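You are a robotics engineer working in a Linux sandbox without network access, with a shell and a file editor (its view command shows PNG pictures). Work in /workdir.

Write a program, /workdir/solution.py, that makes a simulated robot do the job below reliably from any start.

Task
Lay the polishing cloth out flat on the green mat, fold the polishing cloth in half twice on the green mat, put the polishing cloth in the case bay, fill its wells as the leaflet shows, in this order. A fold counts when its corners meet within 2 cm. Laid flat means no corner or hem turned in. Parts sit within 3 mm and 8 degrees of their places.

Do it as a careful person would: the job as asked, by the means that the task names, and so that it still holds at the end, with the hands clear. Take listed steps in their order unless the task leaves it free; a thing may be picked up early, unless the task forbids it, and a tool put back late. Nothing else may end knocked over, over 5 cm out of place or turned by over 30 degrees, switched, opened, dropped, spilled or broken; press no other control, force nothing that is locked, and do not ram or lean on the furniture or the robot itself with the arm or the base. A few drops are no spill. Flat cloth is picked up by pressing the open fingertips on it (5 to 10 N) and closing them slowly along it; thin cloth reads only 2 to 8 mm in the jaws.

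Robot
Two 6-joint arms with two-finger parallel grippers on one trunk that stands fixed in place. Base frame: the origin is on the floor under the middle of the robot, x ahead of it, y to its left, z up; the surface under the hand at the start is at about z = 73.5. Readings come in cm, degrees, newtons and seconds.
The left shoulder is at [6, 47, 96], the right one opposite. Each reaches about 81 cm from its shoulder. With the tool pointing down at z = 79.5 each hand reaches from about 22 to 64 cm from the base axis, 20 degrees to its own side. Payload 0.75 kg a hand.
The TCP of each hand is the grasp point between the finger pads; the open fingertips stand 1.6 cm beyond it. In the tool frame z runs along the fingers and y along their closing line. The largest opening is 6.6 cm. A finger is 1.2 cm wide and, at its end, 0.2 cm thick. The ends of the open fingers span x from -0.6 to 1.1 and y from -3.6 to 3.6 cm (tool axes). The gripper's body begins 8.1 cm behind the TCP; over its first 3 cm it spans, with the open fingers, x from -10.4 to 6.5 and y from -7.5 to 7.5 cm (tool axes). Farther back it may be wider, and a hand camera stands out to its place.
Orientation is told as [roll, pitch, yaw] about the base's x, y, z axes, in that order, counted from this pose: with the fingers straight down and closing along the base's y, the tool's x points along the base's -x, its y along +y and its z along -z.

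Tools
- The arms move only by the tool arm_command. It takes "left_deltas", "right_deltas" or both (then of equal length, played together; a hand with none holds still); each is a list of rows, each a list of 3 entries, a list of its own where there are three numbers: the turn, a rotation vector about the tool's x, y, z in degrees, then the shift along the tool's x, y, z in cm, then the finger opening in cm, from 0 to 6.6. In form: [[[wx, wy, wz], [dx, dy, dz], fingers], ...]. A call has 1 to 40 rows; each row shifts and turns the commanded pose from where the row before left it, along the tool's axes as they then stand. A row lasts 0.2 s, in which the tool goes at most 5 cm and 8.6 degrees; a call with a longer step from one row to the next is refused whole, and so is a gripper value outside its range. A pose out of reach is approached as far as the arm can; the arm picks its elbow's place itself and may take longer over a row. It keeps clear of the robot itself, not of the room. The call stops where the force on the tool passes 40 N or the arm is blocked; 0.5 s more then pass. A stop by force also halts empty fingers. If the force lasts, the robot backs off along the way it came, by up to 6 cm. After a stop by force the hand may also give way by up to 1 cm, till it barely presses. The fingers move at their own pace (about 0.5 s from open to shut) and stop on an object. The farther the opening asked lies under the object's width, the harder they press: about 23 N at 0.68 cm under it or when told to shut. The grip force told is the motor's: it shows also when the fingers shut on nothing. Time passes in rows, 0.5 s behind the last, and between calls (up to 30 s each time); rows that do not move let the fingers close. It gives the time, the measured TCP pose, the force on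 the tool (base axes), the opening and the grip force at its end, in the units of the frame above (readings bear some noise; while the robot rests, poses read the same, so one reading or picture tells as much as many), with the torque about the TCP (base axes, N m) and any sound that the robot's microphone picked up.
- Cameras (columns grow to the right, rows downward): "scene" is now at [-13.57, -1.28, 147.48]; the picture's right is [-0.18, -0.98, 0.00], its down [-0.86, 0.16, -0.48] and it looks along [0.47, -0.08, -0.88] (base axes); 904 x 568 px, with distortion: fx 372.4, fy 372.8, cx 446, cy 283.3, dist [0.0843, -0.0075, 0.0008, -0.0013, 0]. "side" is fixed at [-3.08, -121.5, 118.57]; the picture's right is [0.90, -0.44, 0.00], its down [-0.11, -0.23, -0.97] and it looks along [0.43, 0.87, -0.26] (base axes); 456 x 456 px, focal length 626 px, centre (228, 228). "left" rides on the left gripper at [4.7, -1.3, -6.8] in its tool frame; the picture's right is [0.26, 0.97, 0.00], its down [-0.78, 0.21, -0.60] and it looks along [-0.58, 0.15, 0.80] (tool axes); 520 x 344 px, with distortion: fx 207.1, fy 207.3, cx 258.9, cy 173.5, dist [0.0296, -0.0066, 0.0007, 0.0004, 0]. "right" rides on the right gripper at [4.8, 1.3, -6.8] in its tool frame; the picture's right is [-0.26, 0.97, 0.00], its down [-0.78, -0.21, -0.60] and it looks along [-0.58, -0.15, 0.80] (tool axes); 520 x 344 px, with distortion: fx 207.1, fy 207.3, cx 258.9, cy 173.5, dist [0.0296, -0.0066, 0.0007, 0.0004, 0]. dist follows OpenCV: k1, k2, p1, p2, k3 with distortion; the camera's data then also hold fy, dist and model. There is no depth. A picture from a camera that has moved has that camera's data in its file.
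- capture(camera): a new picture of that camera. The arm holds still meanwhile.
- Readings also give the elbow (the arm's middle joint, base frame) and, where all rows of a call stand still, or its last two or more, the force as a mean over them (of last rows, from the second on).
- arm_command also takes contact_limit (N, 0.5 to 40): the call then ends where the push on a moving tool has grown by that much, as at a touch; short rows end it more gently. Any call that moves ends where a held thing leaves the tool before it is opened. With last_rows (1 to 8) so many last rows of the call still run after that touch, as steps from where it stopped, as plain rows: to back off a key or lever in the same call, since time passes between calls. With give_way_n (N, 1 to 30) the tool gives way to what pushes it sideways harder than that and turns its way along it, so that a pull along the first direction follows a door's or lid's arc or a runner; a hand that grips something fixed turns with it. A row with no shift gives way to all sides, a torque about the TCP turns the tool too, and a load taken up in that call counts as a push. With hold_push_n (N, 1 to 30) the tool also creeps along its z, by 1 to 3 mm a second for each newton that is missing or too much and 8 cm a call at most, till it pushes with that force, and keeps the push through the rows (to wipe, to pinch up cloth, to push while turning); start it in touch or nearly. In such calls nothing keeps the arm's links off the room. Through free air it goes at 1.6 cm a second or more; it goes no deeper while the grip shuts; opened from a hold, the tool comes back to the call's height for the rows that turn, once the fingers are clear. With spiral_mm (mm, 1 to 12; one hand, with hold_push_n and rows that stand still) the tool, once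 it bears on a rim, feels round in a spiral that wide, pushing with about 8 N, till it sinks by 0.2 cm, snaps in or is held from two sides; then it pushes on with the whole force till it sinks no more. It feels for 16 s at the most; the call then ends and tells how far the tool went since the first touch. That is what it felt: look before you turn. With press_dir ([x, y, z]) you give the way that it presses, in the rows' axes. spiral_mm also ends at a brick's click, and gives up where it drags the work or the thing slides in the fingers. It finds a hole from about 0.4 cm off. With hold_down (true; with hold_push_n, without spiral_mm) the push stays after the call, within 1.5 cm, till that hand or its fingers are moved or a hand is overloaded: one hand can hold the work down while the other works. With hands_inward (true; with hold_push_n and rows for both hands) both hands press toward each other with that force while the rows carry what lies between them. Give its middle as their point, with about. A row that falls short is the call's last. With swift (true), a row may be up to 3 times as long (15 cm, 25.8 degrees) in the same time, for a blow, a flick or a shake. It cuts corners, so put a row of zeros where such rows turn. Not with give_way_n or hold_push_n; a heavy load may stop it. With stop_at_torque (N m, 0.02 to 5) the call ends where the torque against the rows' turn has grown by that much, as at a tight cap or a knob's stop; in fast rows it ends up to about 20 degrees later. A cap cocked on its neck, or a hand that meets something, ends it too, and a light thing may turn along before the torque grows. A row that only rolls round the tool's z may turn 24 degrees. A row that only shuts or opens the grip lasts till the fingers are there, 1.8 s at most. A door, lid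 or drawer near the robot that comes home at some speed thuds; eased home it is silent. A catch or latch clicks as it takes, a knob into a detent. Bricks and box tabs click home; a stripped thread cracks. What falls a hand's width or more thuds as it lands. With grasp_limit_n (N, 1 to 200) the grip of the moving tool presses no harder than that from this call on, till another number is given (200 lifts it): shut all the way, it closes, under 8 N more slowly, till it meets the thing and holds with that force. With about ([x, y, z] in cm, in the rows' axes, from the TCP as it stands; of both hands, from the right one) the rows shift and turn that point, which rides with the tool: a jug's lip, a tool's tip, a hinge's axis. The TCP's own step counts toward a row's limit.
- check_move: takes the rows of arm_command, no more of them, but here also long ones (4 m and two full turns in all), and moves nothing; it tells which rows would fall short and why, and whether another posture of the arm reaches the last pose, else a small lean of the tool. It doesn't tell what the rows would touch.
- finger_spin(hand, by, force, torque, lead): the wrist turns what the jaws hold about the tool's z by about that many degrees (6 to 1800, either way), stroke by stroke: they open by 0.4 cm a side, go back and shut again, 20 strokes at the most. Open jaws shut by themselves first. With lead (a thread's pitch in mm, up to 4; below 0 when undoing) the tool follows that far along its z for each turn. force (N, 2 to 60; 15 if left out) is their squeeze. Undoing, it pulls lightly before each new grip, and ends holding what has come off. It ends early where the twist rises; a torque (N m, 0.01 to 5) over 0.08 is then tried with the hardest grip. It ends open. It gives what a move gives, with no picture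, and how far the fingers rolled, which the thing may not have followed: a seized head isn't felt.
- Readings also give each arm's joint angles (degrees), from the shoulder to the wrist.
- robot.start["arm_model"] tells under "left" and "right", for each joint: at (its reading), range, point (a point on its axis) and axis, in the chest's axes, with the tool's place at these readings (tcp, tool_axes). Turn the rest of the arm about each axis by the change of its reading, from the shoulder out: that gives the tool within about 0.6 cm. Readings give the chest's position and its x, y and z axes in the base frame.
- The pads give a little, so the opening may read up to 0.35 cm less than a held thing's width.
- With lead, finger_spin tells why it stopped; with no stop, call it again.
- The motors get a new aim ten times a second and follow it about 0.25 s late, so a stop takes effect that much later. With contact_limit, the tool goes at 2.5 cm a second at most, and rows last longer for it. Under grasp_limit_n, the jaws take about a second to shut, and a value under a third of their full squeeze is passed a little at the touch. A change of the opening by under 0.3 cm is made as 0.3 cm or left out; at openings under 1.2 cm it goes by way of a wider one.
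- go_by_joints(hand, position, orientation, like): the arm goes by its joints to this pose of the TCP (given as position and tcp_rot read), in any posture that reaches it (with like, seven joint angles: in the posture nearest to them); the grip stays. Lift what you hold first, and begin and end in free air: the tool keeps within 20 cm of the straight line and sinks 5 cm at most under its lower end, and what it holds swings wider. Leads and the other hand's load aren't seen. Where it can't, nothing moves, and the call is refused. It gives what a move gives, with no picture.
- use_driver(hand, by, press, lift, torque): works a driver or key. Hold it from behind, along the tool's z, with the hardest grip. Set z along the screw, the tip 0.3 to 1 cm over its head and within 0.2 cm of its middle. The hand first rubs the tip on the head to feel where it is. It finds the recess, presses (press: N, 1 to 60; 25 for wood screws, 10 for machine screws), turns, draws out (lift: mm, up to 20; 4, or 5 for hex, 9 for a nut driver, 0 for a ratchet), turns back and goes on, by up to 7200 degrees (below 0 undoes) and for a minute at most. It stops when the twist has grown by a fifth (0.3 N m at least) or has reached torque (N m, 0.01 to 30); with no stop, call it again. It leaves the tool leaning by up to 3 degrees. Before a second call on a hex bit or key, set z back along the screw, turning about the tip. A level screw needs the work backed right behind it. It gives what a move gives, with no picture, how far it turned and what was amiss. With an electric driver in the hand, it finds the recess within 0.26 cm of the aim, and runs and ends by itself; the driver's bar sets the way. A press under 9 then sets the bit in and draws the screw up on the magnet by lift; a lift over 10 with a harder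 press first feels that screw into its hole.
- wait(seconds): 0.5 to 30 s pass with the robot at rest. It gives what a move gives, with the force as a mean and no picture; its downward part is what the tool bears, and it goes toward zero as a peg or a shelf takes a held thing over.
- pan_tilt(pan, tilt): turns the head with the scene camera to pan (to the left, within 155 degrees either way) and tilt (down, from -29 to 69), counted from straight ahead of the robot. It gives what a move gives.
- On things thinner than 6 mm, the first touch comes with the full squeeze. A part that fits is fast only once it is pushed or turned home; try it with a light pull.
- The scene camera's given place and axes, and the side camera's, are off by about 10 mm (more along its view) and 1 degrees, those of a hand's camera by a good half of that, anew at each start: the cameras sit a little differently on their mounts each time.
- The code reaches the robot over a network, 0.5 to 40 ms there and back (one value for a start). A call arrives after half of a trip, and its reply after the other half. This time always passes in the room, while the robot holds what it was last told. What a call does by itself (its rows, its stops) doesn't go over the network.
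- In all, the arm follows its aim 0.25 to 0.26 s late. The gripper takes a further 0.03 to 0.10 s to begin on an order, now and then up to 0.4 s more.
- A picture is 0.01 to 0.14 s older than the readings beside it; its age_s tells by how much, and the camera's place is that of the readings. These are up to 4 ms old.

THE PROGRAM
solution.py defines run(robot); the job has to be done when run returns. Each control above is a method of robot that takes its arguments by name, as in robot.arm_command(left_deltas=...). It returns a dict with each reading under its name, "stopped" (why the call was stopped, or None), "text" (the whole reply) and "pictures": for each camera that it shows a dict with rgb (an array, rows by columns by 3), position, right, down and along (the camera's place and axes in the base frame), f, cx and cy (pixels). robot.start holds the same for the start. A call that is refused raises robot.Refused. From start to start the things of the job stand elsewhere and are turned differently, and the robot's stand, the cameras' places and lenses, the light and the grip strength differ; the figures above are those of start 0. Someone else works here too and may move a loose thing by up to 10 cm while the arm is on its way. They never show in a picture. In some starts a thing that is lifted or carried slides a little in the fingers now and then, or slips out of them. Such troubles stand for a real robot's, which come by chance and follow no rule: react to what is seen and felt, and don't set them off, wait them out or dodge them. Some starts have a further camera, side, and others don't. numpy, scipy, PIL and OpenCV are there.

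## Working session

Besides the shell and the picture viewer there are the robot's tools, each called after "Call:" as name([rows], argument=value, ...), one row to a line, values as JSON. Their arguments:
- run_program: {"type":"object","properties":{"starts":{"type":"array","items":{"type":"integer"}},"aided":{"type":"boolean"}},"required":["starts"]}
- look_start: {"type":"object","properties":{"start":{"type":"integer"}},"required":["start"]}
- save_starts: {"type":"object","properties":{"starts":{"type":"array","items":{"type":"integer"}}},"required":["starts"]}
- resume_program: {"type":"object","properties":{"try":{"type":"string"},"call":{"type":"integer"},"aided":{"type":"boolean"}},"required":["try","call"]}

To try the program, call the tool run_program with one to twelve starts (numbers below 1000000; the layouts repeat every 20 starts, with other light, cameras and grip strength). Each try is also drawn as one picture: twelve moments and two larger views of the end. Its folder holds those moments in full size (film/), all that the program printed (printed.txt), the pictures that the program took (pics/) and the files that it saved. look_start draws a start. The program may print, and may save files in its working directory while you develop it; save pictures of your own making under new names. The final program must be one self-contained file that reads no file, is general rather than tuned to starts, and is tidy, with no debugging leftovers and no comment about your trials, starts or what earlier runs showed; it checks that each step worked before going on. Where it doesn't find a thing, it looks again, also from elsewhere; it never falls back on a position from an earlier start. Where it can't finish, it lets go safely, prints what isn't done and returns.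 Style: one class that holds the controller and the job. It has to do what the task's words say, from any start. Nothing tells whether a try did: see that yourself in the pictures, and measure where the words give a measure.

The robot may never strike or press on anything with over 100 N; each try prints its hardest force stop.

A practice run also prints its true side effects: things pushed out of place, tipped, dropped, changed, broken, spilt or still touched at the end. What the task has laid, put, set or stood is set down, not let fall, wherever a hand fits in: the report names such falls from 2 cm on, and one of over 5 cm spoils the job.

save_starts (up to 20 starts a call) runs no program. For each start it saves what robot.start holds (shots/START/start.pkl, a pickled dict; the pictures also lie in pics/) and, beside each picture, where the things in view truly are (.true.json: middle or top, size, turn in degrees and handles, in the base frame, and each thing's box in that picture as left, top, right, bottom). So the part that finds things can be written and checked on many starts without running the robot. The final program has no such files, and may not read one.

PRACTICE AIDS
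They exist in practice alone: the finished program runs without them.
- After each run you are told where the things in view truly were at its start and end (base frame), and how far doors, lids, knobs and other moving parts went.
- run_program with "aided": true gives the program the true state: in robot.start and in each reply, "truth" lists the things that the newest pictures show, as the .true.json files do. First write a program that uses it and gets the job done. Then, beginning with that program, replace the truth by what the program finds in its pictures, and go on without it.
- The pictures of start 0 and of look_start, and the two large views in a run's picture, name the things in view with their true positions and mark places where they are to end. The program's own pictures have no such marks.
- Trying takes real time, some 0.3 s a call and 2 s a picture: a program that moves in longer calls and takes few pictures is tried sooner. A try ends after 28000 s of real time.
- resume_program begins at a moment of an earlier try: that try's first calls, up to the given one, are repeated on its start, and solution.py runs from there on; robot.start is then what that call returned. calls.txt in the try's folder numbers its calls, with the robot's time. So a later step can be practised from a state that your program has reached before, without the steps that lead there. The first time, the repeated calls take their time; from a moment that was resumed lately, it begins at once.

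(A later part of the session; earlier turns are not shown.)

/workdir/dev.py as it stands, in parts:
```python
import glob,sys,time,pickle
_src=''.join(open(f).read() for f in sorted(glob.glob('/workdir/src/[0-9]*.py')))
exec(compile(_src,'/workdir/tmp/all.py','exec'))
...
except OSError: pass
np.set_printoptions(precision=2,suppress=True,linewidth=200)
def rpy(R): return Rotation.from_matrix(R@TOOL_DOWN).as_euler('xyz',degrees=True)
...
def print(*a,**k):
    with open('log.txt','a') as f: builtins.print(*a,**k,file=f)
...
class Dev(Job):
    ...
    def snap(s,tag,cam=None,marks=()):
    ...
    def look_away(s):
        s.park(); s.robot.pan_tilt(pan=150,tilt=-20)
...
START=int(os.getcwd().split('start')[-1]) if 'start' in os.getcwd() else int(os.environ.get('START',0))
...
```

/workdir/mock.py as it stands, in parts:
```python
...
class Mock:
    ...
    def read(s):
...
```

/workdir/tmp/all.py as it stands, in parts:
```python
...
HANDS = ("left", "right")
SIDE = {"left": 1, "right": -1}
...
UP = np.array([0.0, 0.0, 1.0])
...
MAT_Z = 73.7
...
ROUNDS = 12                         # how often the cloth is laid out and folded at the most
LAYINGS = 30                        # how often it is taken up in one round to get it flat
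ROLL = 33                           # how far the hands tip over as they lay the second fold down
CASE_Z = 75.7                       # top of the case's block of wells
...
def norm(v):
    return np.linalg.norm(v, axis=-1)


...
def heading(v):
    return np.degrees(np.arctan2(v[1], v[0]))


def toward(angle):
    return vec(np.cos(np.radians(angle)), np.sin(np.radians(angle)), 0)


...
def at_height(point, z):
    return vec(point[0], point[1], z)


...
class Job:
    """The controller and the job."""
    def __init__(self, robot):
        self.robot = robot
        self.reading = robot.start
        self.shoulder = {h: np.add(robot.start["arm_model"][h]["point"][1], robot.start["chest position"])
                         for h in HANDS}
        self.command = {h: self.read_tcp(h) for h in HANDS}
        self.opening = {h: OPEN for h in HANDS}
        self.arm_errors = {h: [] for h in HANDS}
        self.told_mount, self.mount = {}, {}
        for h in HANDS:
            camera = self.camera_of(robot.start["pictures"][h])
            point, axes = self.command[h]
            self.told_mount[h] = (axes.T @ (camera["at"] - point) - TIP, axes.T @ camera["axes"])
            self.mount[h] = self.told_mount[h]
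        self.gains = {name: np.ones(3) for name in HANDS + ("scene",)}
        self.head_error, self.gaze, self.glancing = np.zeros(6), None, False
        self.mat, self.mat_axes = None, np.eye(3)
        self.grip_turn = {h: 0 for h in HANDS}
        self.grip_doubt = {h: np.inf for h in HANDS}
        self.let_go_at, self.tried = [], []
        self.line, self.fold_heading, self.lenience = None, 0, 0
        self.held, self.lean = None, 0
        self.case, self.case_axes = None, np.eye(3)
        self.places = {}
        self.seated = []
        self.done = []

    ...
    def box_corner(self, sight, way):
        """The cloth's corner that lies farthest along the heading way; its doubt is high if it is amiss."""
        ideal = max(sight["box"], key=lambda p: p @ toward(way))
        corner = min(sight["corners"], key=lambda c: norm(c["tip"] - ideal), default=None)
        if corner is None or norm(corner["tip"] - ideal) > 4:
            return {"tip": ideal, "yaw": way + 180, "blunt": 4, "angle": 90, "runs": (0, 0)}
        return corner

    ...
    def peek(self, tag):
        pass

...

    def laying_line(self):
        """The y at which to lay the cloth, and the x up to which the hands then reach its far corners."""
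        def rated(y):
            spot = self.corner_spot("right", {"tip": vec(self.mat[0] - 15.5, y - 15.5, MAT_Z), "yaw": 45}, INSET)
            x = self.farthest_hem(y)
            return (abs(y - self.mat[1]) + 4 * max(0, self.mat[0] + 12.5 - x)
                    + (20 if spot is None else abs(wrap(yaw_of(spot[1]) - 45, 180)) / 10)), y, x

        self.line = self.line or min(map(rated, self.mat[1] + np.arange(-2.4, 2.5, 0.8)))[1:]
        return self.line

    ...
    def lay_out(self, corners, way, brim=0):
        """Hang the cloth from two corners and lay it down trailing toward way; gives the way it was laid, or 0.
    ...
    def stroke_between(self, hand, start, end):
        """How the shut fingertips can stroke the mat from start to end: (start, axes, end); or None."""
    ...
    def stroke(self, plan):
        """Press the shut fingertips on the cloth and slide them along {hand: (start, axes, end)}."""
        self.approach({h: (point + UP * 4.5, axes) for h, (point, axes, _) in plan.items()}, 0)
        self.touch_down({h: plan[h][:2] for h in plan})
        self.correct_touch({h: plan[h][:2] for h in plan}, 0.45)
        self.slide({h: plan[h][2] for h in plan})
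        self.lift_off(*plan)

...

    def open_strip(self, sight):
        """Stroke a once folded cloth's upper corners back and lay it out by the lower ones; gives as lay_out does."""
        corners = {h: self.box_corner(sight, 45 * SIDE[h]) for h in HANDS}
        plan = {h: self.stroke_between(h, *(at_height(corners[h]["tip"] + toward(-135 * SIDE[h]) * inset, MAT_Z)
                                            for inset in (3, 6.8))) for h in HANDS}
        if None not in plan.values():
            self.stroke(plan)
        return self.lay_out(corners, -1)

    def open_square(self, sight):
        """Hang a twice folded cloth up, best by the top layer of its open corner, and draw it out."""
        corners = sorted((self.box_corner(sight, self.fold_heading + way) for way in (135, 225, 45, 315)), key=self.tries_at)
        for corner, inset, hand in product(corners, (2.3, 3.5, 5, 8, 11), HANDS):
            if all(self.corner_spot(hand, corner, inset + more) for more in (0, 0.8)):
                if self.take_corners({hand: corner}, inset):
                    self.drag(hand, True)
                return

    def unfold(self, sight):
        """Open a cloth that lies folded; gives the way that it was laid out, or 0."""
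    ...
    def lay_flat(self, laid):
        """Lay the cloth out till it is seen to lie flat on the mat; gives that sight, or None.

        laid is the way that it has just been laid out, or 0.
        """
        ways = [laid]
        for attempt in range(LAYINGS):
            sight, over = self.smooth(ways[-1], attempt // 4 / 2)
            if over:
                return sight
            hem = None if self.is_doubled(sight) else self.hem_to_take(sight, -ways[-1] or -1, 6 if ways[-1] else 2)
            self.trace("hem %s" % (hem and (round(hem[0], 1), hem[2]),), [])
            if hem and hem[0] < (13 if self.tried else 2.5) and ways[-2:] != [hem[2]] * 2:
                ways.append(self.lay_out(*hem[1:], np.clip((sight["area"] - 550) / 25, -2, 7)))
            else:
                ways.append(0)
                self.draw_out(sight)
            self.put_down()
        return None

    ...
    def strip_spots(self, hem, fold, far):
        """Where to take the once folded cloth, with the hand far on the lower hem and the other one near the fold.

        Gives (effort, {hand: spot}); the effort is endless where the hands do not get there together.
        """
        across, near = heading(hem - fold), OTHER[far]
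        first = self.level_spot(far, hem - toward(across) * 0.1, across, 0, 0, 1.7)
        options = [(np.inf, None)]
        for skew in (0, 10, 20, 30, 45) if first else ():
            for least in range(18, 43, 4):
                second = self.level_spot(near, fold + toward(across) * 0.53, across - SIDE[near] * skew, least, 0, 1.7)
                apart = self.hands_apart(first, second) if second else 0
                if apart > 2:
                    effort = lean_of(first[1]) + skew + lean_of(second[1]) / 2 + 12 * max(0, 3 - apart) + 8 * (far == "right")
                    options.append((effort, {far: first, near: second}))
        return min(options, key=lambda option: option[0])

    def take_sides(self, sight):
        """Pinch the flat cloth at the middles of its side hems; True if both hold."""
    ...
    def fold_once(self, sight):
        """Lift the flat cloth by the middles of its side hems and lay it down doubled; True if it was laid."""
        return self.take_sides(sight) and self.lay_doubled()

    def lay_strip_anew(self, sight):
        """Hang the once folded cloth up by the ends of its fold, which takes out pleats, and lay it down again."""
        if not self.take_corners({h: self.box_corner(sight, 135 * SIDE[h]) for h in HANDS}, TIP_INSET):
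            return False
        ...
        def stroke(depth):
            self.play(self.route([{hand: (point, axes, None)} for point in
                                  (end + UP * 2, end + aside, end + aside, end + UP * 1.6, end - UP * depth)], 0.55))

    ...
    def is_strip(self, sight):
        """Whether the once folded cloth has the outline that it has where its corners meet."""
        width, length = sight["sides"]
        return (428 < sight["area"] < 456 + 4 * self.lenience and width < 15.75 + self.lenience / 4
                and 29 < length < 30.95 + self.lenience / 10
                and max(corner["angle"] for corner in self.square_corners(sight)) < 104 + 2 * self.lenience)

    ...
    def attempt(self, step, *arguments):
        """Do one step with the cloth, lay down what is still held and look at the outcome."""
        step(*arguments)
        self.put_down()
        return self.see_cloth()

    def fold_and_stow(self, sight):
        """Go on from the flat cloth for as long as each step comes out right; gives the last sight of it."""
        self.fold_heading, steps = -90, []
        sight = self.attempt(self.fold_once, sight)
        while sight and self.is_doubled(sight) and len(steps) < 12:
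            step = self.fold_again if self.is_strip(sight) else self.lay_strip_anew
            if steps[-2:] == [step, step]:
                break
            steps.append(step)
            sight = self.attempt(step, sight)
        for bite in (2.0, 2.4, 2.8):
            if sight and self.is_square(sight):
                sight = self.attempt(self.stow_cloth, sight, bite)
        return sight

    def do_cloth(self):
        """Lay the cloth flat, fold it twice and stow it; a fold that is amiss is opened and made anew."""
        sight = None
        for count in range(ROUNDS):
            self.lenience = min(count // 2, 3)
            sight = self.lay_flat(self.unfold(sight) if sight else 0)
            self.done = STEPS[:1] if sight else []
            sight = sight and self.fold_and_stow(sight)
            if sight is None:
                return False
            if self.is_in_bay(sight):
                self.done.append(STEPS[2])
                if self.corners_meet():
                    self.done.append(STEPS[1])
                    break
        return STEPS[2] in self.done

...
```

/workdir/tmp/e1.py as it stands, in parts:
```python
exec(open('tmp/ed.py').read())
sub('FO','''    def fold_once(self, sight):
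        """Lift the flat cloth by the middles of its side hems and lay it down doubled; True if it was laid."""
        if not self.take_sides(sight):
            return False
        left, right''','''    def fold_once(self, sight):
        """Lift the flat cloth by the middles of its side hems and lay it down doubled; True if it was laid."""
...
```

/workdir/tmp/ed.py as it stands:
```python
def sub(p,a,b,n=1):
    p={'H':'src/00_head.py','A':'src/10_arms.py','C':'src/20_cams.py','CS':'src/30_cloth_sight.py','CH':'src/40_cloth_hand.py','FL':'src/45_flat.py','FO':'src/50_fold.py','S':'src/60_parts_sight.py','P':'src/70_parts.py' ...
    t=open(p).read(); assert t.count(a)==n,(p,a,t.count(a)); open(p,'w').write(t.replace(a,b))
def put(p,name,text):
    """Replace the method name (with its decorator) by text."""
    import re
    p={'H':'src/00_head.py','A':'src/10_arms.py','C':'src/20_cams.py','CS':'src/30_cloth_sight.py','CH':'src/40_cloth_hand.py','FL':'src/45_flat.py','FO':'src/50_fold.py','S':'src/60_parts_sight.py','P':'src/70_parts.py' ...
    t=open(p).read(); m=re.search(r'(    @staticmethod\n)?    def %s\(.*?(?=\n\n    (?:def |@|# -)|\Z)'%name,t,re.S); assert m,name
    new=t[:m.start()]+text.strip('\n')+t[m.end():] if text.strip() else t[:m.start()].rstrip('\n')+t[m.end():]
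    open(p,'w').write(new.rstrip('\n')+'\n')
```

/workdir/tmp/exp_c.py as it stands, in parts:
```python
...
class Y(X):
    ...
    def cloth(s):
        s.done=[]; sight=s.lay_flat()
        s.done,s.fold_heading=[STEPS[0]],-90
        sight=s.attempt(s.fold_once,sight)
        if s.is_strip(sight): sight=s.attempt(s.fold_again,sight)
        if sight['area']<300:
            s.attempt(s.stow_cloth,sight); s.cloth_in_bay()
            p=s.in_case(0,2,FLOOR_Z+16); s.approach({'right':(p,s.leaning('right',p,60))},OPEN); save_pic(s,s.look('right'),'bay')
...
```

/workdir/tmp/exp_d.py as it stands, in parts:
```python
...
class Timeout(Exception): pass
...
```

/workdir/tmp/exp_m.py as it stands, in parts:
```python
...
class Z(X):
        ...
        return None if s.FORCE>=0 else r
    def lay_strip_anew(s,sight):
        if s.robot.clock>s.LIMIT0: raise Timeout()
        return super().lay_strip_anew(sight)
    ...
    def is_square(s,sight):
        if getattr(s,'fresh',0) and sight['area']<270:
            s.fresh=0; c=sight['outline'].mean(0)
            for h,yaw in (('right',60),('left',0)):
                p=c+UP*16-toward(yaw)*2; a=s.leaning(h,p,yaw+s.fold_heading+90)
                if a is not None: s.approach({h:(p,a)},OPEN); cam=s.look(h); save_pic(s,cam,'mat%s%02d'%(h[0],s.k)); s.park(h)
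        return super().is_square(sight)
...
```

```bash
cd /workdir && cp -r src src_121 && cat > tmp/e122.py <<'E'
exec(open('tmp/ed.py').read())
sub('FO','toward(across) * 0.53','toward(across) * 0.66')
put('FO','lay_strip_anew','')
sub('FO','''        return self.take_sides(sight) and self.lay_doubled()

    def lay_doubled(self):
        """Lift the ends of the first fold and lay the cloth down with both halves trailing ahead."""
''','''        if not self.take_sides(sight):
            return False
''')
put('FL','open_strip','''
    def open_strip(self, sight):
        """Lay a once folded cloth out by the corners of one layer, bared by a stroke; gives as lay_out does.

        Held by the upper layer it comes down with the same face up, so that a true crease guides the next fold.
        Held by the lower one it is turned over, which undoes a false crease.
        """
        corners = {h: self.box_corner(sight, 45 * SIDE[h]) for h in HANDS}
        ahead = toward(heading(corners["left"]["tip"] - corners["right"]["tip"]) - 90)
        places = ((5.2, 2.4), (1.4, 2.4)) if self.true_crease else ((2.1, 2.1), (4.8, 4.8))
        plan = {h: self.stroke_between(h, *(at_height(corner["tip"] - ahead * back - np.cross(UP, ahead) * SIDE[h] * inset, MAT_Z)
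                                            for back, inset in places)) for h, corner in corners.items()}
        if None not in plan.values():
            self.stroke(plan)
            if self.true_crease:
                corners = {h: dict(corner, tip=corner["tip"] + ahead * 3.5) for h, corner in corners.items()}
        self.peek("bared")
        return self.lay_out(corners, -1)
''')
sub('FL','for attempt in range(LAYINGS):','for attempt in self.in_time(range(LAYINGS)):')
sub('FL','''    def laying_line(self):''','''    def in_time(self, tries):
        """The tries for as long as there is time left for the cloth."""
        return takewhile(lambda _: self.reading["clock"] < PATIENCE, tries)

    def laying_line(self):''')
sub('H','ROLL = 33 ','PATIENCE = 2000                     # seconds after which the cloth is not taken up again\nROLL = 33 ')
sub('H','self.line, self.fold_heading, self.lenience = None, 0, 0','self.line, self.fold_heading, self.true_crease, self.lenience = None, 0, False, 0')
sub('J','for count in range(ROUNDS):','for count in self.in_time(range(ROUNDS)):')
sub('J','(428 < sight["area"]','(428 - 3 * self.lenience < sight["area"]')
put('J','fold_and_stow','''
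    def fold_and_stow(self, sight):
        """Go on from the flat cloth for as long as each step comes out right; gives the last sight of it."""
        self.fold_heading = -90
        sight = self.attempt(self.fold_once, sight)
        self.true_crease = bool(sight) and self.is_strip(sight)
        for _ in range(2):
            if sight and self.is_strip(sight):
                sight = self.attempt(self.fold_again, sight)
        for bite in (2.0, 2.4, 2.8):
            if sight and self.is_square(sight):
                sight = self.attempt(self.stow_cloth, sight, bite)
        return sight
''')
E
python3 tmp/e122.py; cat tmp/exp_m.py; cat mock.py | head -60; sed -n 120,200p dev.py; grep -n "self.trace\|self.peek\|self.debug\|last_camera\|self.across\|self.rolls\|log\b" src/*.py | cut -c1-110
```

```text
exec(open('/workdir/tmp/exp_d.py').read().split('class Y')[0])
class Z(X):
    LIMIT=470
    PARTS_BY=0
    def draw_back(s,sight): print('R back'); return super().draw_back(sight)
    def trace(s,tag,hands):
        if tag=='pinch' and getattr(s,'inF2',0): print('R p',*['%s%.2f'%(h[0],s.reading[h+'_opening']) for h in hands])
        super().trace(tag,hands)
    def fold_again(s,sight):
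        c=s.corners(); o=np.argsort(c[:,1]); print('R gaps %.1f %.1f'%(norm(c[o[0]]-c[o[1]]),norm(c[o[2]]-c[o[3]])))
        s.inF2=1; r=super().fold_again(sight); s.inF2=0; s.fresh=r; return r
    FORCE=1
    def take_strip(s,sight):
        r=super().take_strip(sight); s.FORCE-=1
        return None if s.FORCE>=0 else r
    def lay_strip_anew(s,sight):
        if s.robot.clock>s.LIMIT0: raise Timeout()
        return super().lay_strip_anew(sight)
    LIMIT0=470
    def is_square(s,sight):
        if getattr(s,'fresh',0) and sight['area']<270:
            s.fresh=0; c=sight['outline'].mean(0)
            for h,yaw in (('right',60),('left',0)):
                p=c+UP*16-toward(yaw)*2; a=s.leaning(h,p,yaw+s.fold_heading+90)
                if a is not None: s.approach({h:(p,a)},OPEN); cam=s.look(h); save_pic(s,cam,'mat%s%02d'%(h[0],s.k)); s.park(h)
        return super().is_square(sight)
    def fill_well(s,name):
        if not s.seated and s.robot.clock>s.PARTS_BY: raise Timeout()
        return super().fill_well(name)
    def survey(s,held=None,crooked=None):
        r=super().survey(held,crooked)
        todo=[n for n in PARTS if n not in s.seated]
        if s.done and STEPS[1] in s.done and todo and todo[0]==list(PARTS)[START%7] and not held and not crooked and START%2==0: s.hidden=s.places.pop(todo[0],None)
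        return r
    def look_round(s,name):
        r=super().look_round(name); h=getattr(s,'hidden',None); print('R round',name,r,r and h and (s.places[name][0]-h[0]).round(1)); return r
def run(robot):
    s=Dev(robot); s.__class__=Z
    try: s.run()
    except Timeout: print('R timeout')
    except Exception: print(traceback.format_exc())
    finally: s.held=None; s.look_away()
"""Smoke-test robot: ideal arms, pictures made from saved scene snapshots. usage: Mock(run, state, [snap indices]); job = mock_job(...)"""
import pickle,os,numpy as np,cv2
import dev
from dev import *
from builtins import print
class Refused(Exception): pass
class Mock:
    Refused=Refused
    def __init__(s,run,snaps,job):
        s.snaps=[pickle.load(open(f'/workdir/runs/{run}/snap_{k:02d}.pkl','rb')) for k in snaps]; s.i=0; s.job=job
        s.start=pickle.load(open('/workdir/shots/0/start.pkl','rb')); s.cmd={h:job.read_tcp(h) for h in HANDS}; s.op={h:OPEN for h in HANDS}; s.t=0; s.n=0
        s.hand={h:job.camera_of(s.start['pictures'][h]) for h in HANDS}; s.held={h:0.2 for h in HANDS}
    def read(s):
        s.n+=1; r={'clock':round(s.t,1),'stopped':None,'text':'','pictures':{}}
        if s.n>4000: raise RuntimeError('endless')
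        for h in HANDS:
            p,R=s.cmd[h]; tip=s.job.true_pose(h,p+R@TIP,R)[0]; d=max(0,MAT_Z+0.1-tip[2]); p=p+UP*d
            o=HANDS[h=='left']; gap=s.cmd[h][0]-s.cmd[o][0]
            if s.op[h]==0==s.op[o] and norm(gap)>28: p=p-unit(gap)*(norm(gap)-28)/2
            r[h+'_position']=p.tolist(); r[h+'_tcp_rot']=rpy(R).tolist(); r[h+'_ft_force']=[0,0,round(12*d,1)]; r[h+'_opening']=max(s.op[h],s.held[h]); r[h+'_grip_force']=0; r[h+'_joint angles']=[0]*7
        return r
    def arm_command(s,**k):
        for h in HANDS:
            rows=k.get(h+'_deltas',[]); assert len(rows)<=40
            for w,d,o in rows:
                assert norm(np.array(d))<=5.001 and norm(np.array(w))<=8.6 and 0<=o<=6.6,(w,d,o)
                p,R=s.cmd[h]; s.cmd[h]=(p+R@d,R@turn(w))
                if s.op[h]==0 and o>0 and (h=='right' or s.op['right']>0): s.i=min(s.i+1,len(s.snaps)-1)
                s.op[h]=o
        s.t+=1; return s.read()
    def check_move(s,**k): return dict(s.read(),text='all rows reach')
    def pan_tilt(s,**k): return s.read()
    def wait(s,**k): return s.read()
    def capture(s,camera):
        tag,cam,mat,_,c,t=s.snaps[s.i]; J=s.job
        if camera=='scene': k=dict(cam); k=dict(k,at=k['at']-J.head_error[:3],axes=turn(-J.head_error[3:])@k['axes']); rgb=cam['rgb']
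        elif camera=='side': raise Refused()
        else:
            r=s.read(); p=np.array(r[camera+'_position']); R=s.cmd[camera][1]; tip=p+R@TIP; k=dict(s.hand[camera],name=camera)
            true=J.mounted(k,J.true_pose(camera,tip,R)); y,x=np.mgrid[:344,:520]
            P=J.on_plane(true,np.c_[x.ravel(),y.ravel()],73.8); rgb=J.sample(cam['rgb'].astype(np.float32),J.project(cam,P).reshape(344,520,2))
            o,A=J.told_mount[camera]; k=dict(k,at=tip+R@o,axes=R@A)
        L=k['lens']; r=s.read(); r['truth']=[t,{'name':'green mat','top':J.mat.tolist()}] if t else []
        if t and c is not None: r['truth'][0]=dict(t,own_corners=c.tolist())
        r['pictures']={camera:dict(rgb=rgb/J.gains[camera],position=k['at'],right=k['axes'][:,0],down=k['axes'][:,1],along=k['axes'][:,2],f=L[0,0],fy=L[1,1],cx=L[0,2],cy=L[1,2],dist=k['dist'])}
        return r
def mock_job(run,snaps):
    class R: start=pickle.load(open('/workdir/shots/0/start.pkl','rb')); Refused=Refused
    fresh=Dev(R); s=Dev.restore(R,run,snaps[0]); s.__dict__=dict(fresh.__dict__,**s.__dict__); s.let_go_at=[]; s.k=0
    s.robot=Spy(Mock(run,snaps,s)); s.setup=lambda:None; s.calibrate_head=lambda:True; s.calibrate_arm=lambda h:True
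    os.makedirs('/workdir/tmp/mock',exist_ok=True); os.chdir('/workdir/tmp/mock'); os.system('rm -f /workdir/tmp/mock/*'); return s
if __name__=='__main__':
    import sys
    run,snaps=sys.argv[1],[int(k) for k in sys.argv[2].split(',')]
    s=mock_job(run,snaps); ns={}; exec(open('/workdir/solution.py').read(),ns); ns['Dev']=lambda robot:s; ns['run'](None)
    log=open('log.txt').read(); print(s.robot.n,'calls;',len(log.splitlines()),'lines'); print(log[log.index('Traceback'):][-900:] if 'Traceback' in log else 'no traceback')
        D=turn(a*q[i]); R=D@R; t=D@(t-o)+o
    return np.array(cols).T
_play=Job.play
def play(s,rows,**o):
    r=_play(s,rows,**o)
    if getattr(s,'jlog',None) is not None:
        h='right'; p,R=s.read_tcp(h); c,C=s.command[h]; J=jac(s,h)
        s.jlog.append((s.robot.n,np.array(s.reading[h+'_joint angles'])[[0,1,3,4,5,6]],np.linalg.solve(J,np.r_[c-p,rotvec(C@R.T)]),J,p,R,s.reading[h+'_ft_force']))
    return r
Dev.play=play
import os
START=int(os.getcwd().split('start')[-1]) if 'start' in os.getcwd() else int(os.environ.get('START',0))
def report(s,tag,sight):
    c=s.corners(); c=c[np.argsort([heading(p-c.mean(0))%360 for p in c])]
    print('R',tag,'a%.0f'%sight['area'],'lnrf',norm(np.roll(c,-1,0)-c).round(1),'diag',norm(c[:2]-c[2:]).round(1),'z',(c[:,2]-MAT_Z).round(1),'top %.1f'%(s.thing('polishing cloth')['top_z']-MAT_Z),'over %.1f'%s.overhang(sight),'#%d'%(s.k-1))
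def hems(s,tag=''):
    c=s.corners(); c=c[np.argsort([wrap(heading(p-c.mean(0))+45) for p in c])]
    print('HEMS',tag,'near right far left',norm(np.roll(c,-1,0)-c).round(1),'z',(c[:,2]-MAT_Z).round(1),'x',(c[:,0]-s.mat[0]).round(1))
def strip_report(s,sight):
    c=s.corners(); c=c[np.argsort(c[:,1])]; out=[]
    for pair in (c[2:],c[:2]):
        lo,hi=pair[np.argsort(pair[:,2])]; out.append((hi-lo).round(1))
    print('R fold1 top-lower left',out[0],'right',out[1],'hem',(c.mean(0)-s.mat).round(1),'sides',np.round(sight['sides'],1),'#%d'%(s.k-1))
def square_report(s,across):
    c=s.corners(); d=(c-c.mean(0))@turn(UP*across)
    print('R square along',d[:,0].round(1),'out',d[:,1].round(1),'z',(c[:,2]-MAT_Z).round(1),'SPREAD %.2f'%norm(c[:,None]-c[None]).max(),'#%d'%(s.k-1))
src/20_cams.py:44:        log = np.log(rgb + 4)
src/20_cams.py:45:        return log[..., 0] - log[..., 1], log[..., 2] - log[..., 1]
src/20_cams.py:147:        light = cv2.GaussianBlur(np.log(view["rgb"][..., 1] + 25), (0, 0), 2)
src/30_cloth_sight.py:109:            light = np.log(self.sample(camera["rgb"], pixels) @ vec(1, 0.5, 0) + 5)
src/40_cloth_hand.py:67:        log = []
src/40_cloth_hand.py:71:            log.append("/".join("%.1f,%.0f" % (norm(rest), self.reading[h + "_ft_force
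src/40_cloth_hand.py:84:        self.trace("slid " + " ".join(log), goals)
src/40_cloth_hand.py:103:            self.trace("miss %s" % [m[:2].round(2) for m in misses.values()], [])
src/40_cloth_hand.py:115:        self.trace("down off %s" % [(self.pose(h)[0] - spots[h][0]).round(2) for h in
src/40_cloth_hand.py:116:        self.peek("down")
src/40_cloth_hand.py:126:        self.trace("pinch", spots)
src/40_cloth_hand.py:127:        self.peek("up")
src/45_flat.py:35:        self.trace("flat? area %.0f hems %s angles %s blunt %s over %.1f" % (sight["area"], 
src/45_flat.py:83:        self.trace("dragged", [hand])
src/45_flat.py:105:        self.trace("draw out %s" % (corner["tip"] - self.mat), [])
src/45_flat.py:178:        self.trace("hang %.1f way %d" % (span, way), HANDS)
src/45_flat.py:184:        self.trace("laid", HANDS)
src/45_flat.py:232:            self.trace("strokes %s" % [((p - self.mat)[:2].round(1), (e - self.mat)[:2].rou
src/45_flat.py:288:                self.trace("spread %s" % [((p - self.mat)[:2].round(1), (e - self.mat)[:2].
src/45_flat.py:311:        self.peek("bared")
src/45_flat.py:363:            self.trace("hem %s" % (hem and (round(hem[0], 1), hem[2]),), [])
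src/50_fold.py:47:        self.trace("edge %.2f" % (far - close), [])
src/50_fold.py:69:        light = np.log(self.sample(camera["rgb"], self.project(camera, points)) @ vec(1, 0.5
src/50_fold.py:133:        self.trace("strip at %s cost %.0f" % (end - self.mat, cost(end)), [])
src/50_fold.py:139:        self.trace("laid", HANDS)
src/50_fold.py:161:        self.trace("far %s scene %s %s" % (far, hem - self.mat, fold - self.mat), [])
src/50_fold.py:174:            self.trace("R bare %.2f" % bare, [])
src/50_fold.py:182:        self.trace("hem %s fold %s width %.2f" % (hem - self.mat, fold - self.mat, (hem - f
src/50_fold.py:193:        self.trace("apart %.1f" % self.hands_apart(held["left"], held["right"]), HANDS)
src/50_fold.py:222:            self.rolls = rolls
src/50_fold.py:231:        self.trace("R square at %s %d cost %.0f rolls %s" % (place[0] - self.mat, place[1],
src/50_fold.py:234:        self.across = taken
src/50_fold.py:235:        self.peek('hung')
src/50_fold.py:240:        self.across = place[1]
src/50_fold.py:241:        self.trace("laid", HANDS)
src/50_fold.py:242:        self.peek('laid')
src/50_fold.py:296:        self.trace("laid", [hand])
src/60_parts_sight.py:8:        light = np.log(rgb[..., 1] + 4)
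src/60_parts_sight.py:169:        self.trace("case %.2f seen %d %s yaw %.1f" % (likeness, seen, self.case - se
src/60_parts_sight.py:179:        self.trace("%s %.2f %s" % (name, likeness, foot - self.mat), [])
src/60_parts_sight.py:237:        self.trace("held %.2f change %s" % (scores[best], change), [])
src/60_parts_sight.py:275:        self.trace("blower %.2f foot %s axis %s" % (seen.mean(), middle - axis * BUL
src/60_parts_sight.py:301:        self.trace("case seen %d change %s" % (seen, change), [])
src/60_parts_sight.py:302:        self.last_camera = self.moved(camera, change)
src/60_parts_sight.py:315:        self.trace("R stands %.2f seen %d like %.2f" % (norm(foot - self.seat(name))
src/70_parts.py:29:        self.trace("%s seen %.2f moved %s" % (name, likeness, foot - self.places[name][0]),
src/70_parts.py:57:        self.trace("at part, off %s" % (self.pose(hand)[0] - tips(0)), [hand])
src/70_parts.py:64:        self.trace("lifted", [hand])
src/70_parts.py:104:        log = []
src/70_parts.py:108:            log.append("%s F%.0f" % (miss.round(2), self.reading["right_ft_force"][2]))
src/70_parts.py:116:            log.append("%s F%.0f" % (miss.round(2), self.reading["right_ft_force"][2]))
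src/70_parts.py:122:        self.trace("lowered " + " ".join(log), [])
src/70_parts.py:140:        self.debug(name, "high")
src/70_parts.py:150:        self.debug(name, "low")
src/90_job.py:20:        self.trace("R in bay: area %.0f from %s to %s" % (sight["area"], local.min(0)[:2], lo
src/90_job.py:37:        self.trace("R neat? step %.2f angle %.0f blunt %.1f sides %s" % (step, corner["angle"
src/90_job.py:38:        self.last_camera = camera
```

```bash
cd /workdir && grep -a -h "^R part" runs/*/log.txt | awk '{print ($0~/True/)}' | sort | uniq -c; grep -a "^R part.*False" runs/*/log.txt | cut -c1-150; for f in $(grep -a -l "\] lifted" runs/*/log.txt); do awk -v f=${f:5:12} '/\] lifted/{p=1} /lowered/{p=0} p&&/STOP/{print f, substr($0,1,110)}' $f; done | head; cat src/70_parts.py
```

```text
      2 0
    127 1
runs/106_start584/log.txt:R part lens spray False 8s true foot (0.0, 90)
runs/106_start594/log.txt:R part dust blower False 293s true foot (100.0, 14)
063_start0/l   [187] STOP stopped in row 11 (right hand): the held thing left the tool; the commanded pose is now the measu
070_start0/l   [371] STOP stopped in row 3 (right hand): it sank and bears again, or is held from two sides; the commanded 

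    # ------------------------------------------------------ filling the wells

    @staticmethod
    def tips_on(name, foot, axes):
        """Where the fingertips are when a tool with these axes holds a part that stands at foot."""
        return foot + UP * (PARTS[name]["grip"] + 0.8 * -axes[2, 2]) + axes[:, 2] * 0.8

    @staticmethod
    def width_of(name):
        return 2 * max(radius for _, _, radius, _ in PARTS[name]["bands"])

    def grasp_axes(self, name, foot, lean, spare):
        """The tool's axes, with this lean, that hold the part at foot best clear of the others; or None."""
        options = []
        for change in range(-100, 101, 10):
            axes = tool_axes(self.bearing("right", foot) + change, lean)
            tips = self.tips_on(name, foot, axes)
            if all(self.reaches("right", tips + UP * z, axes) for z in (-1, 4)):
                room = self.clearance(tips, axes, self.width_of(name) + spare, [name])
                options.append((min(room, spare / 2) - abs(change) / 100, axes))
        return max(options, key=lambda option: option[0])[1] if options else None

    def part_from_hand(self, name, reach):
        """Place a part anew by the right hand's picture; False if it is not within reach of where it was."""
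        camera = self.look("right")
        foot, likeness = self.search_part(camera, self.colour_maps(camera), name,
                                          self.places[name][0] + grid(reach, reach, 0.3))
        self.trace("%s seen %.2f moved %s" % (name, likeness, foot - self.places[name][0]), [])
        if likeness > 0.4:
            self.places[name] = (foot, UP)
        return likeness > 0.4

    def take_part(self, name):
        """Grip a standing part with the lean that its well needs, and lift it; False if it is not held."""
        hand, part = "right", PARTS[name]
        lean = next((lean for lean in range(0, 46, 3) if self.grasp_axes(name, self.seat(name) + UP, lean, 1) is not None), None)
        axes = None if lean is None else self.grasp_axes(name, self.places[name][0], lean, 2)
        if axes is None:
            return False
        over = part["bands"][-1][1] - part["grip"] + 1.6
        opening = self.width_of(name) + 2

        def tips(height):
            return self.tips_on(name, self.places[name][0], axes) + UP * height

        self.approach({hand: (at_height(tips(0), TRAVEL_Z - 2), axes)}, OPEN)
        axes = self.grasp_axes(name, self.places[name][0], lean, 2) if self.part_from_hand(name, 4) else None
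        if axes is None:
            return False
        self.approach({hand: (tips(over + 0.8), axes)}, opening)
        self.steer({hand: (tips(over), axes)})
        if not self.part_from_hand(name, 1.5):
            return False
        for height in np.r_[np.arange(over - 0.5, 0.3, -1.1), 0.2, 0]:
            self.steer({hand: (tips(height), axes)})
        self.trace("at part, off %s" % (self.pose(hand)[0] - tips(0)), [hand])
        self.grip({hand: [0, 0, 0]})
        point, turned = self.pose(hand)
        foot, upright = turned.T @ (self.places[name][0] - point), turned.T @ UP
        upright = unit(upright * vec(1, 0, 1))
        self.held = (foot * vec(1, 0, 1), upright)
        self.move(hand, at_height(self.aim(hand)[0], TRAVEL_Z - 3 + part["grip"]), step=2.5)
        self.trace("lifted", [hand])
        del self.places[name]
        self.lean = lean
        return self.holds_part(name)

    def holds_part(self, name):
        if self.reading["right_opening"] < self.width_of(name) * 0.6:
            self.held = None
        return self.held is not None

    def held_place(self):
        point, axes = self.pose("right")
        return point + axes @ self.held[0], axes @ self.held[1]

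    def holding_pose(self, foot, axes):
        """The hand's pose, near these axes, that holds the part upright with its foot there."""
        axis = axes @ self.held[1]
        axes = turn(unit(np.cross(axis, UP)) * np.degrees(np.arccos(np.clip(axis[2], -1, 1)))) @ axes
        return foot - axes @ self.held[0], axes

    def hold_over(self, seat, heights, axes):
        for height in heights:
            self.steer({"right": self.holding_pose(seat + UP * (WELL_DEPTH + height), axes)})

    def lower_into(self, seat):
        """Lower the held part into its well till it meets something; gives how high over its seat it then is.

        The joints stick and slip under small corrections but repeat a whole stroke well, so the stroke
        is rehearsed over the well till it ends at its middle, and only then carried through.
        """
        hand, mark = "right", seat + UP * (WELL_DEPTH + 0.55)
        end, axes = self.aim(hand)
        end = end + mark - self.held_place()[0]
        out = self.bearing(hand, seat)
        aside = UP * 2.4 - toward(out) * 0.9 + toward(out + 90) * 1.1

        def stroke(depth):
            self.play(self.route([{hand: (point, axes, None)} for point in
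                                  (end + UP * 2, end + aside, end + aside, end + UP * 1.6, end - UP * depth)], 0.55))

        log = []
        for count in range(6):
            stroke(0)
            miss = self.held_place()[0] - mark
            log.append("%s F%.0f" % (miss.round(2), self.reading["right_ft_force"][2]))
            end = end - miss * (1 if count < 2 else 0.6)
            if norm(miss[:2]) < 0.08 and count:
                break
        free, end = self.reading[hand + "_ft_force"][2], end - toward(out) * 0.14  # the wrist trails outward
        stroke(1.1)
        for count in range(11):
            miss, push = self.held_place()[0] - seat, self.reading[hand + "_ft_force"][2] - free
            log.append("%s F%.0f" % (miss.round(2), self.reading["right_ft_force"][2]))
            on_rim = miss[2] > WELL_DEPTH - 0.45
            if count > 4 if on_rim else push > 7:
                break
            shift = UP * np.clip((push - 4) / 12, -0.3, 0.3) - unit(at_height(miss, 0)) * 0.25 if on_rim else -UP * 0.4
            self.move(hand, self.aim(hand)[0] + shift)
        self.trace("lowered " + " ".join(log), [])
        return self.held_place()[0][2] - seat[2]

    def has_room(self, name, point, axes):
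        """Whether the hand, holding that part, gets to this pose clear of the other parts."""
        return self.reaches("right", point, axes, 1) and self.clearance(point, axes, self.width_of(name), [name]) > -0.3

    def aim_at_well(self, name):
        """Bring the held part down over its well, looking three times; False if it is lost or cannot be aimed."""
        hand, seat = "right", self.seat(name)
        axes = self.grasp_axes(name, seat + UP, self.lean, 1.2)
        if axes is None:
            return False
        point = at_height(self.holding_pose(seat, axes)[0], TRAVEL_Z - 3 + PARTS[name]["grip"]) - toward(yaw_of(axes)) * 2
        high = self.leaning(hand, point, yaw_of(axes), self.lean)
        self.approach({hand: (point, axes if high is None else high)}, 0)
        if not (self.holds_part(name) and self.look_at_case((16, 8, 3, 2), (1, 1, 0.5, 1.2, 1.2, 1.5), name)):
            return False
        self.debug(name, "high")
        point, upright = self.holding_pose(seat, axes)
        if norm(rotvec(upright @ axes.T)) > 12 and not self.has_room(name, point, upright):
            return False
        self.move(hand, point + UP * (WELL_DEPTH + 6), upright, step=2)
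        self.hold_over(seat, (5, 4.5), axes)
        if not self.look_at_case((7, 3, 2), (0.5, 0.5, 0.15, 0.3, 0.3, 0.7), name, 0.25):
            return False
        self.hold_over(seat, (3.3, 2.4), axes)
        seen = self.look_at_case((3, 2), (0.2, 0.2, 0, 0, 0, 0.3), name, 0.25)
        self.debug(name, "low")
        return seen and self.holds_part(name)

    def insert_part(self, name):
        """Stand the held part in its well and let go; False if it is lost or does not go in."""
        for _ in range(3):
            if self.aim_at_well(name) and self.lower_into(self.seat(name)) < 0.8 and self.holds_part(name):
                self.release_part()
                return True
            self.rise()
            if not self.holds_part(name):
                break
            self.survey(name)
        return False

    def stand_back(self, name, home):
        """Stand the held part where it was, or on the mat if the hand has no room there."""
        poses = [self.holding_pose(foot, tool_axes(self.bearing("right", foot) + change, self.lean))
                 for foot in (home, self.on_mat(-8, -11), self.on_mat(2, -11)) for change in (0, 30, -30, 60)]
        point, axes = next((pose for pose in poses if self.has_room(name, *pose)), poses[0])
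        self.approach({"right": (point + UP * 2.5, axes)}, None)
        for height in (1.5, 0.7, 0.2, -0.1, -0.2):
            self.steer({"right": (point + UP * height, axes)})
        self.release_part()

    def rise(self):
        start, turned = self.pose("right")
        for height in (0.5, 1.5, 3, 5):
            self.steer({"right": (start + UP * height, turned)})
        self.move("right", self.aim("right")[0] + UP * 4)

    def release_part(self):
        self.grip({"right": [self.reading["right_opening"] + 1.3] * 2})
        self.held = None
        self.rise()
```

```bash
cd /workdir && cat > build.py <<'E'
"""python3 build.py clean | log | dev EXP  ->  solution.py"""
import sys,glob,re
src=''.join(open(f).read() for f in sorted(glob.glob('/workdir/src/[0-9]*.py')))
def clean(t):
    t=re.sub(r'\n\n    def (trace|peek|debug)\(self[^\n]*\n        pass','',t)
    t=re.sub(r'\n +self\.(trace|peek|debug)\([^\n]*','',t)
    t=re.sub(r'\n +(log = \[\]|log\.append\([^\n]*|self\.(last_camera|across|rolls) = [^\n]*)','',t)
    return t
RUN='\n\ndef run(robot):\n    Job(robot).run()\n'
if sys.argv[1]=='clean': out=clean(src).rstrip('\n')+'\n'+RUN
else:
    dev=open('/workdir/dev.py').read(); dev='import glob,sys,time,pickle\n'+dev[dev.index('np.set_printoptions'):]
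    d=open('/workdir/tmp/exp_d.py').read().split('class Y')[0].split('\n',3)[3]
    e=open('/workdir/tmp/%s.py'%sys.argv[2]).read().split('\n',1)[1]
    out=src+'\n\n'+dev+'\n'+d+'\n'+e.replace('def run(robot):','def run_dev(robot):')+'''
def run(robot):
    if "truth" in robot.start: return run_dev(robot)
    Job.debug=lambda *a:None
    Job(robot).run()
'''
open('/workdir/solution.py','w').write(out); compile(out,'s','exec'); print(len(out.splitlines()),'lines')
E
cat > tmp/exp_n.py <<'E'
exec(open('/workdir/tmp/exp_d.py').read().split('class Y')[0])
class Z(X):
    LIMIT=620
    def draw_back(s,sight): print('R back'); return super().draw_back(sight)
    def trace(s,tag,hands):
        if tag=='pinch' and getattr(s,'inF2',0): print('R p',*['%s%.2f'%(h[0],s.reading[h+'_opening']) for h in hands])
        super().trace(tag,hands)
    def peek(s,tag):
        if tag=='bared':
            s.snap('bared'); c=s.corners()
            if c is not None: c=c[np.argsort(c[:,1])]; print('R bared',s.true_crease,'%.1f %.1f'%(norm(c[0]-c[1]),norm(c[2]-c[3])))
    def fold_again(s,sight):
        s.inF2=1; r=super().fold_again(sight); s.inF2=0; return r
    FORCE=int(START%20 in (0,2,4,6,10,16,18,19))
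    def take_strip(s,sight):
        r=super().take_strip(sight); s.FORCE-=1
        return None if s.FORCE>=0 else r
    def fill_well(s,name): raise Timeout()
def run(robot):
    s=Dev(robot); s.__class__=Z
    try: s.run()
    except Timeout: print('R timeout')
    except Exception: print(traceback.format_exc())
    finally: s.held=None; s.look_away()
E
cp tmp/exp_n.py solution.py; START=800 python3 mock.py 120_start809 3,4,5,5,3,4,5,4,4 ; grep -a "R " tmp/mock/log.txt | cut -c1-100 | head -24; python3 build.py clean && python3 -m pyflakes solution.py; grep -n "trace\|peek\|debug\|log\b" solution.py | grep -v np.log; python3 build.py dev exp_n
```

```text
699 calls; 286 lines
no traceback
R flat@3 a866 lnrf [29.6 29.4 29.2 29.6] diag [41.4 42. ] z [0.2 0.1 0.2 0.4] top 0.6 over 0.5 #0
R fold_once True 0.20/0.20 a442 [15.1 30.3]  @31 #1
[55] R bare 0.25 t=47
[71] R bare 0.25 t=62
[87] R bare 0.25 t=77
R p l0.20 r0.20
R fold_again False 0.20/0.20 a387 [15.7 26.9]  @96 #2
R unfold-strip
R bared True 0.6 0.9
R A-fail@113/-
R draw
R flat@134 a866 lnrf [29.6 29.4 29.2 29.6] diag [41.4 42. ] z [0.2 0.1 0.2 0.4] top 0.6 over 0.5 #5
R fold_once True 0.20/0.20 a442 [15.1 30.3]  @162 #6
[202] R bare 0.25 t=178
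[218] R bare 0.25 t=193
[234] R bare 0.25 t=208
R p l0.20 r0.20
R fold_again False 0.20/0.20 a387 [15.7 26.9]  @227 #7
R unfold-strip
R bared True 0.6 0.9
R A-fail@244/-
R draw
R draw
R draw
2265 lines
500:        return log[..., 0] - log[..., 1], log[..., 2] - log[..., 1]
2533 lines
python3.13: No module named pyflakes
```

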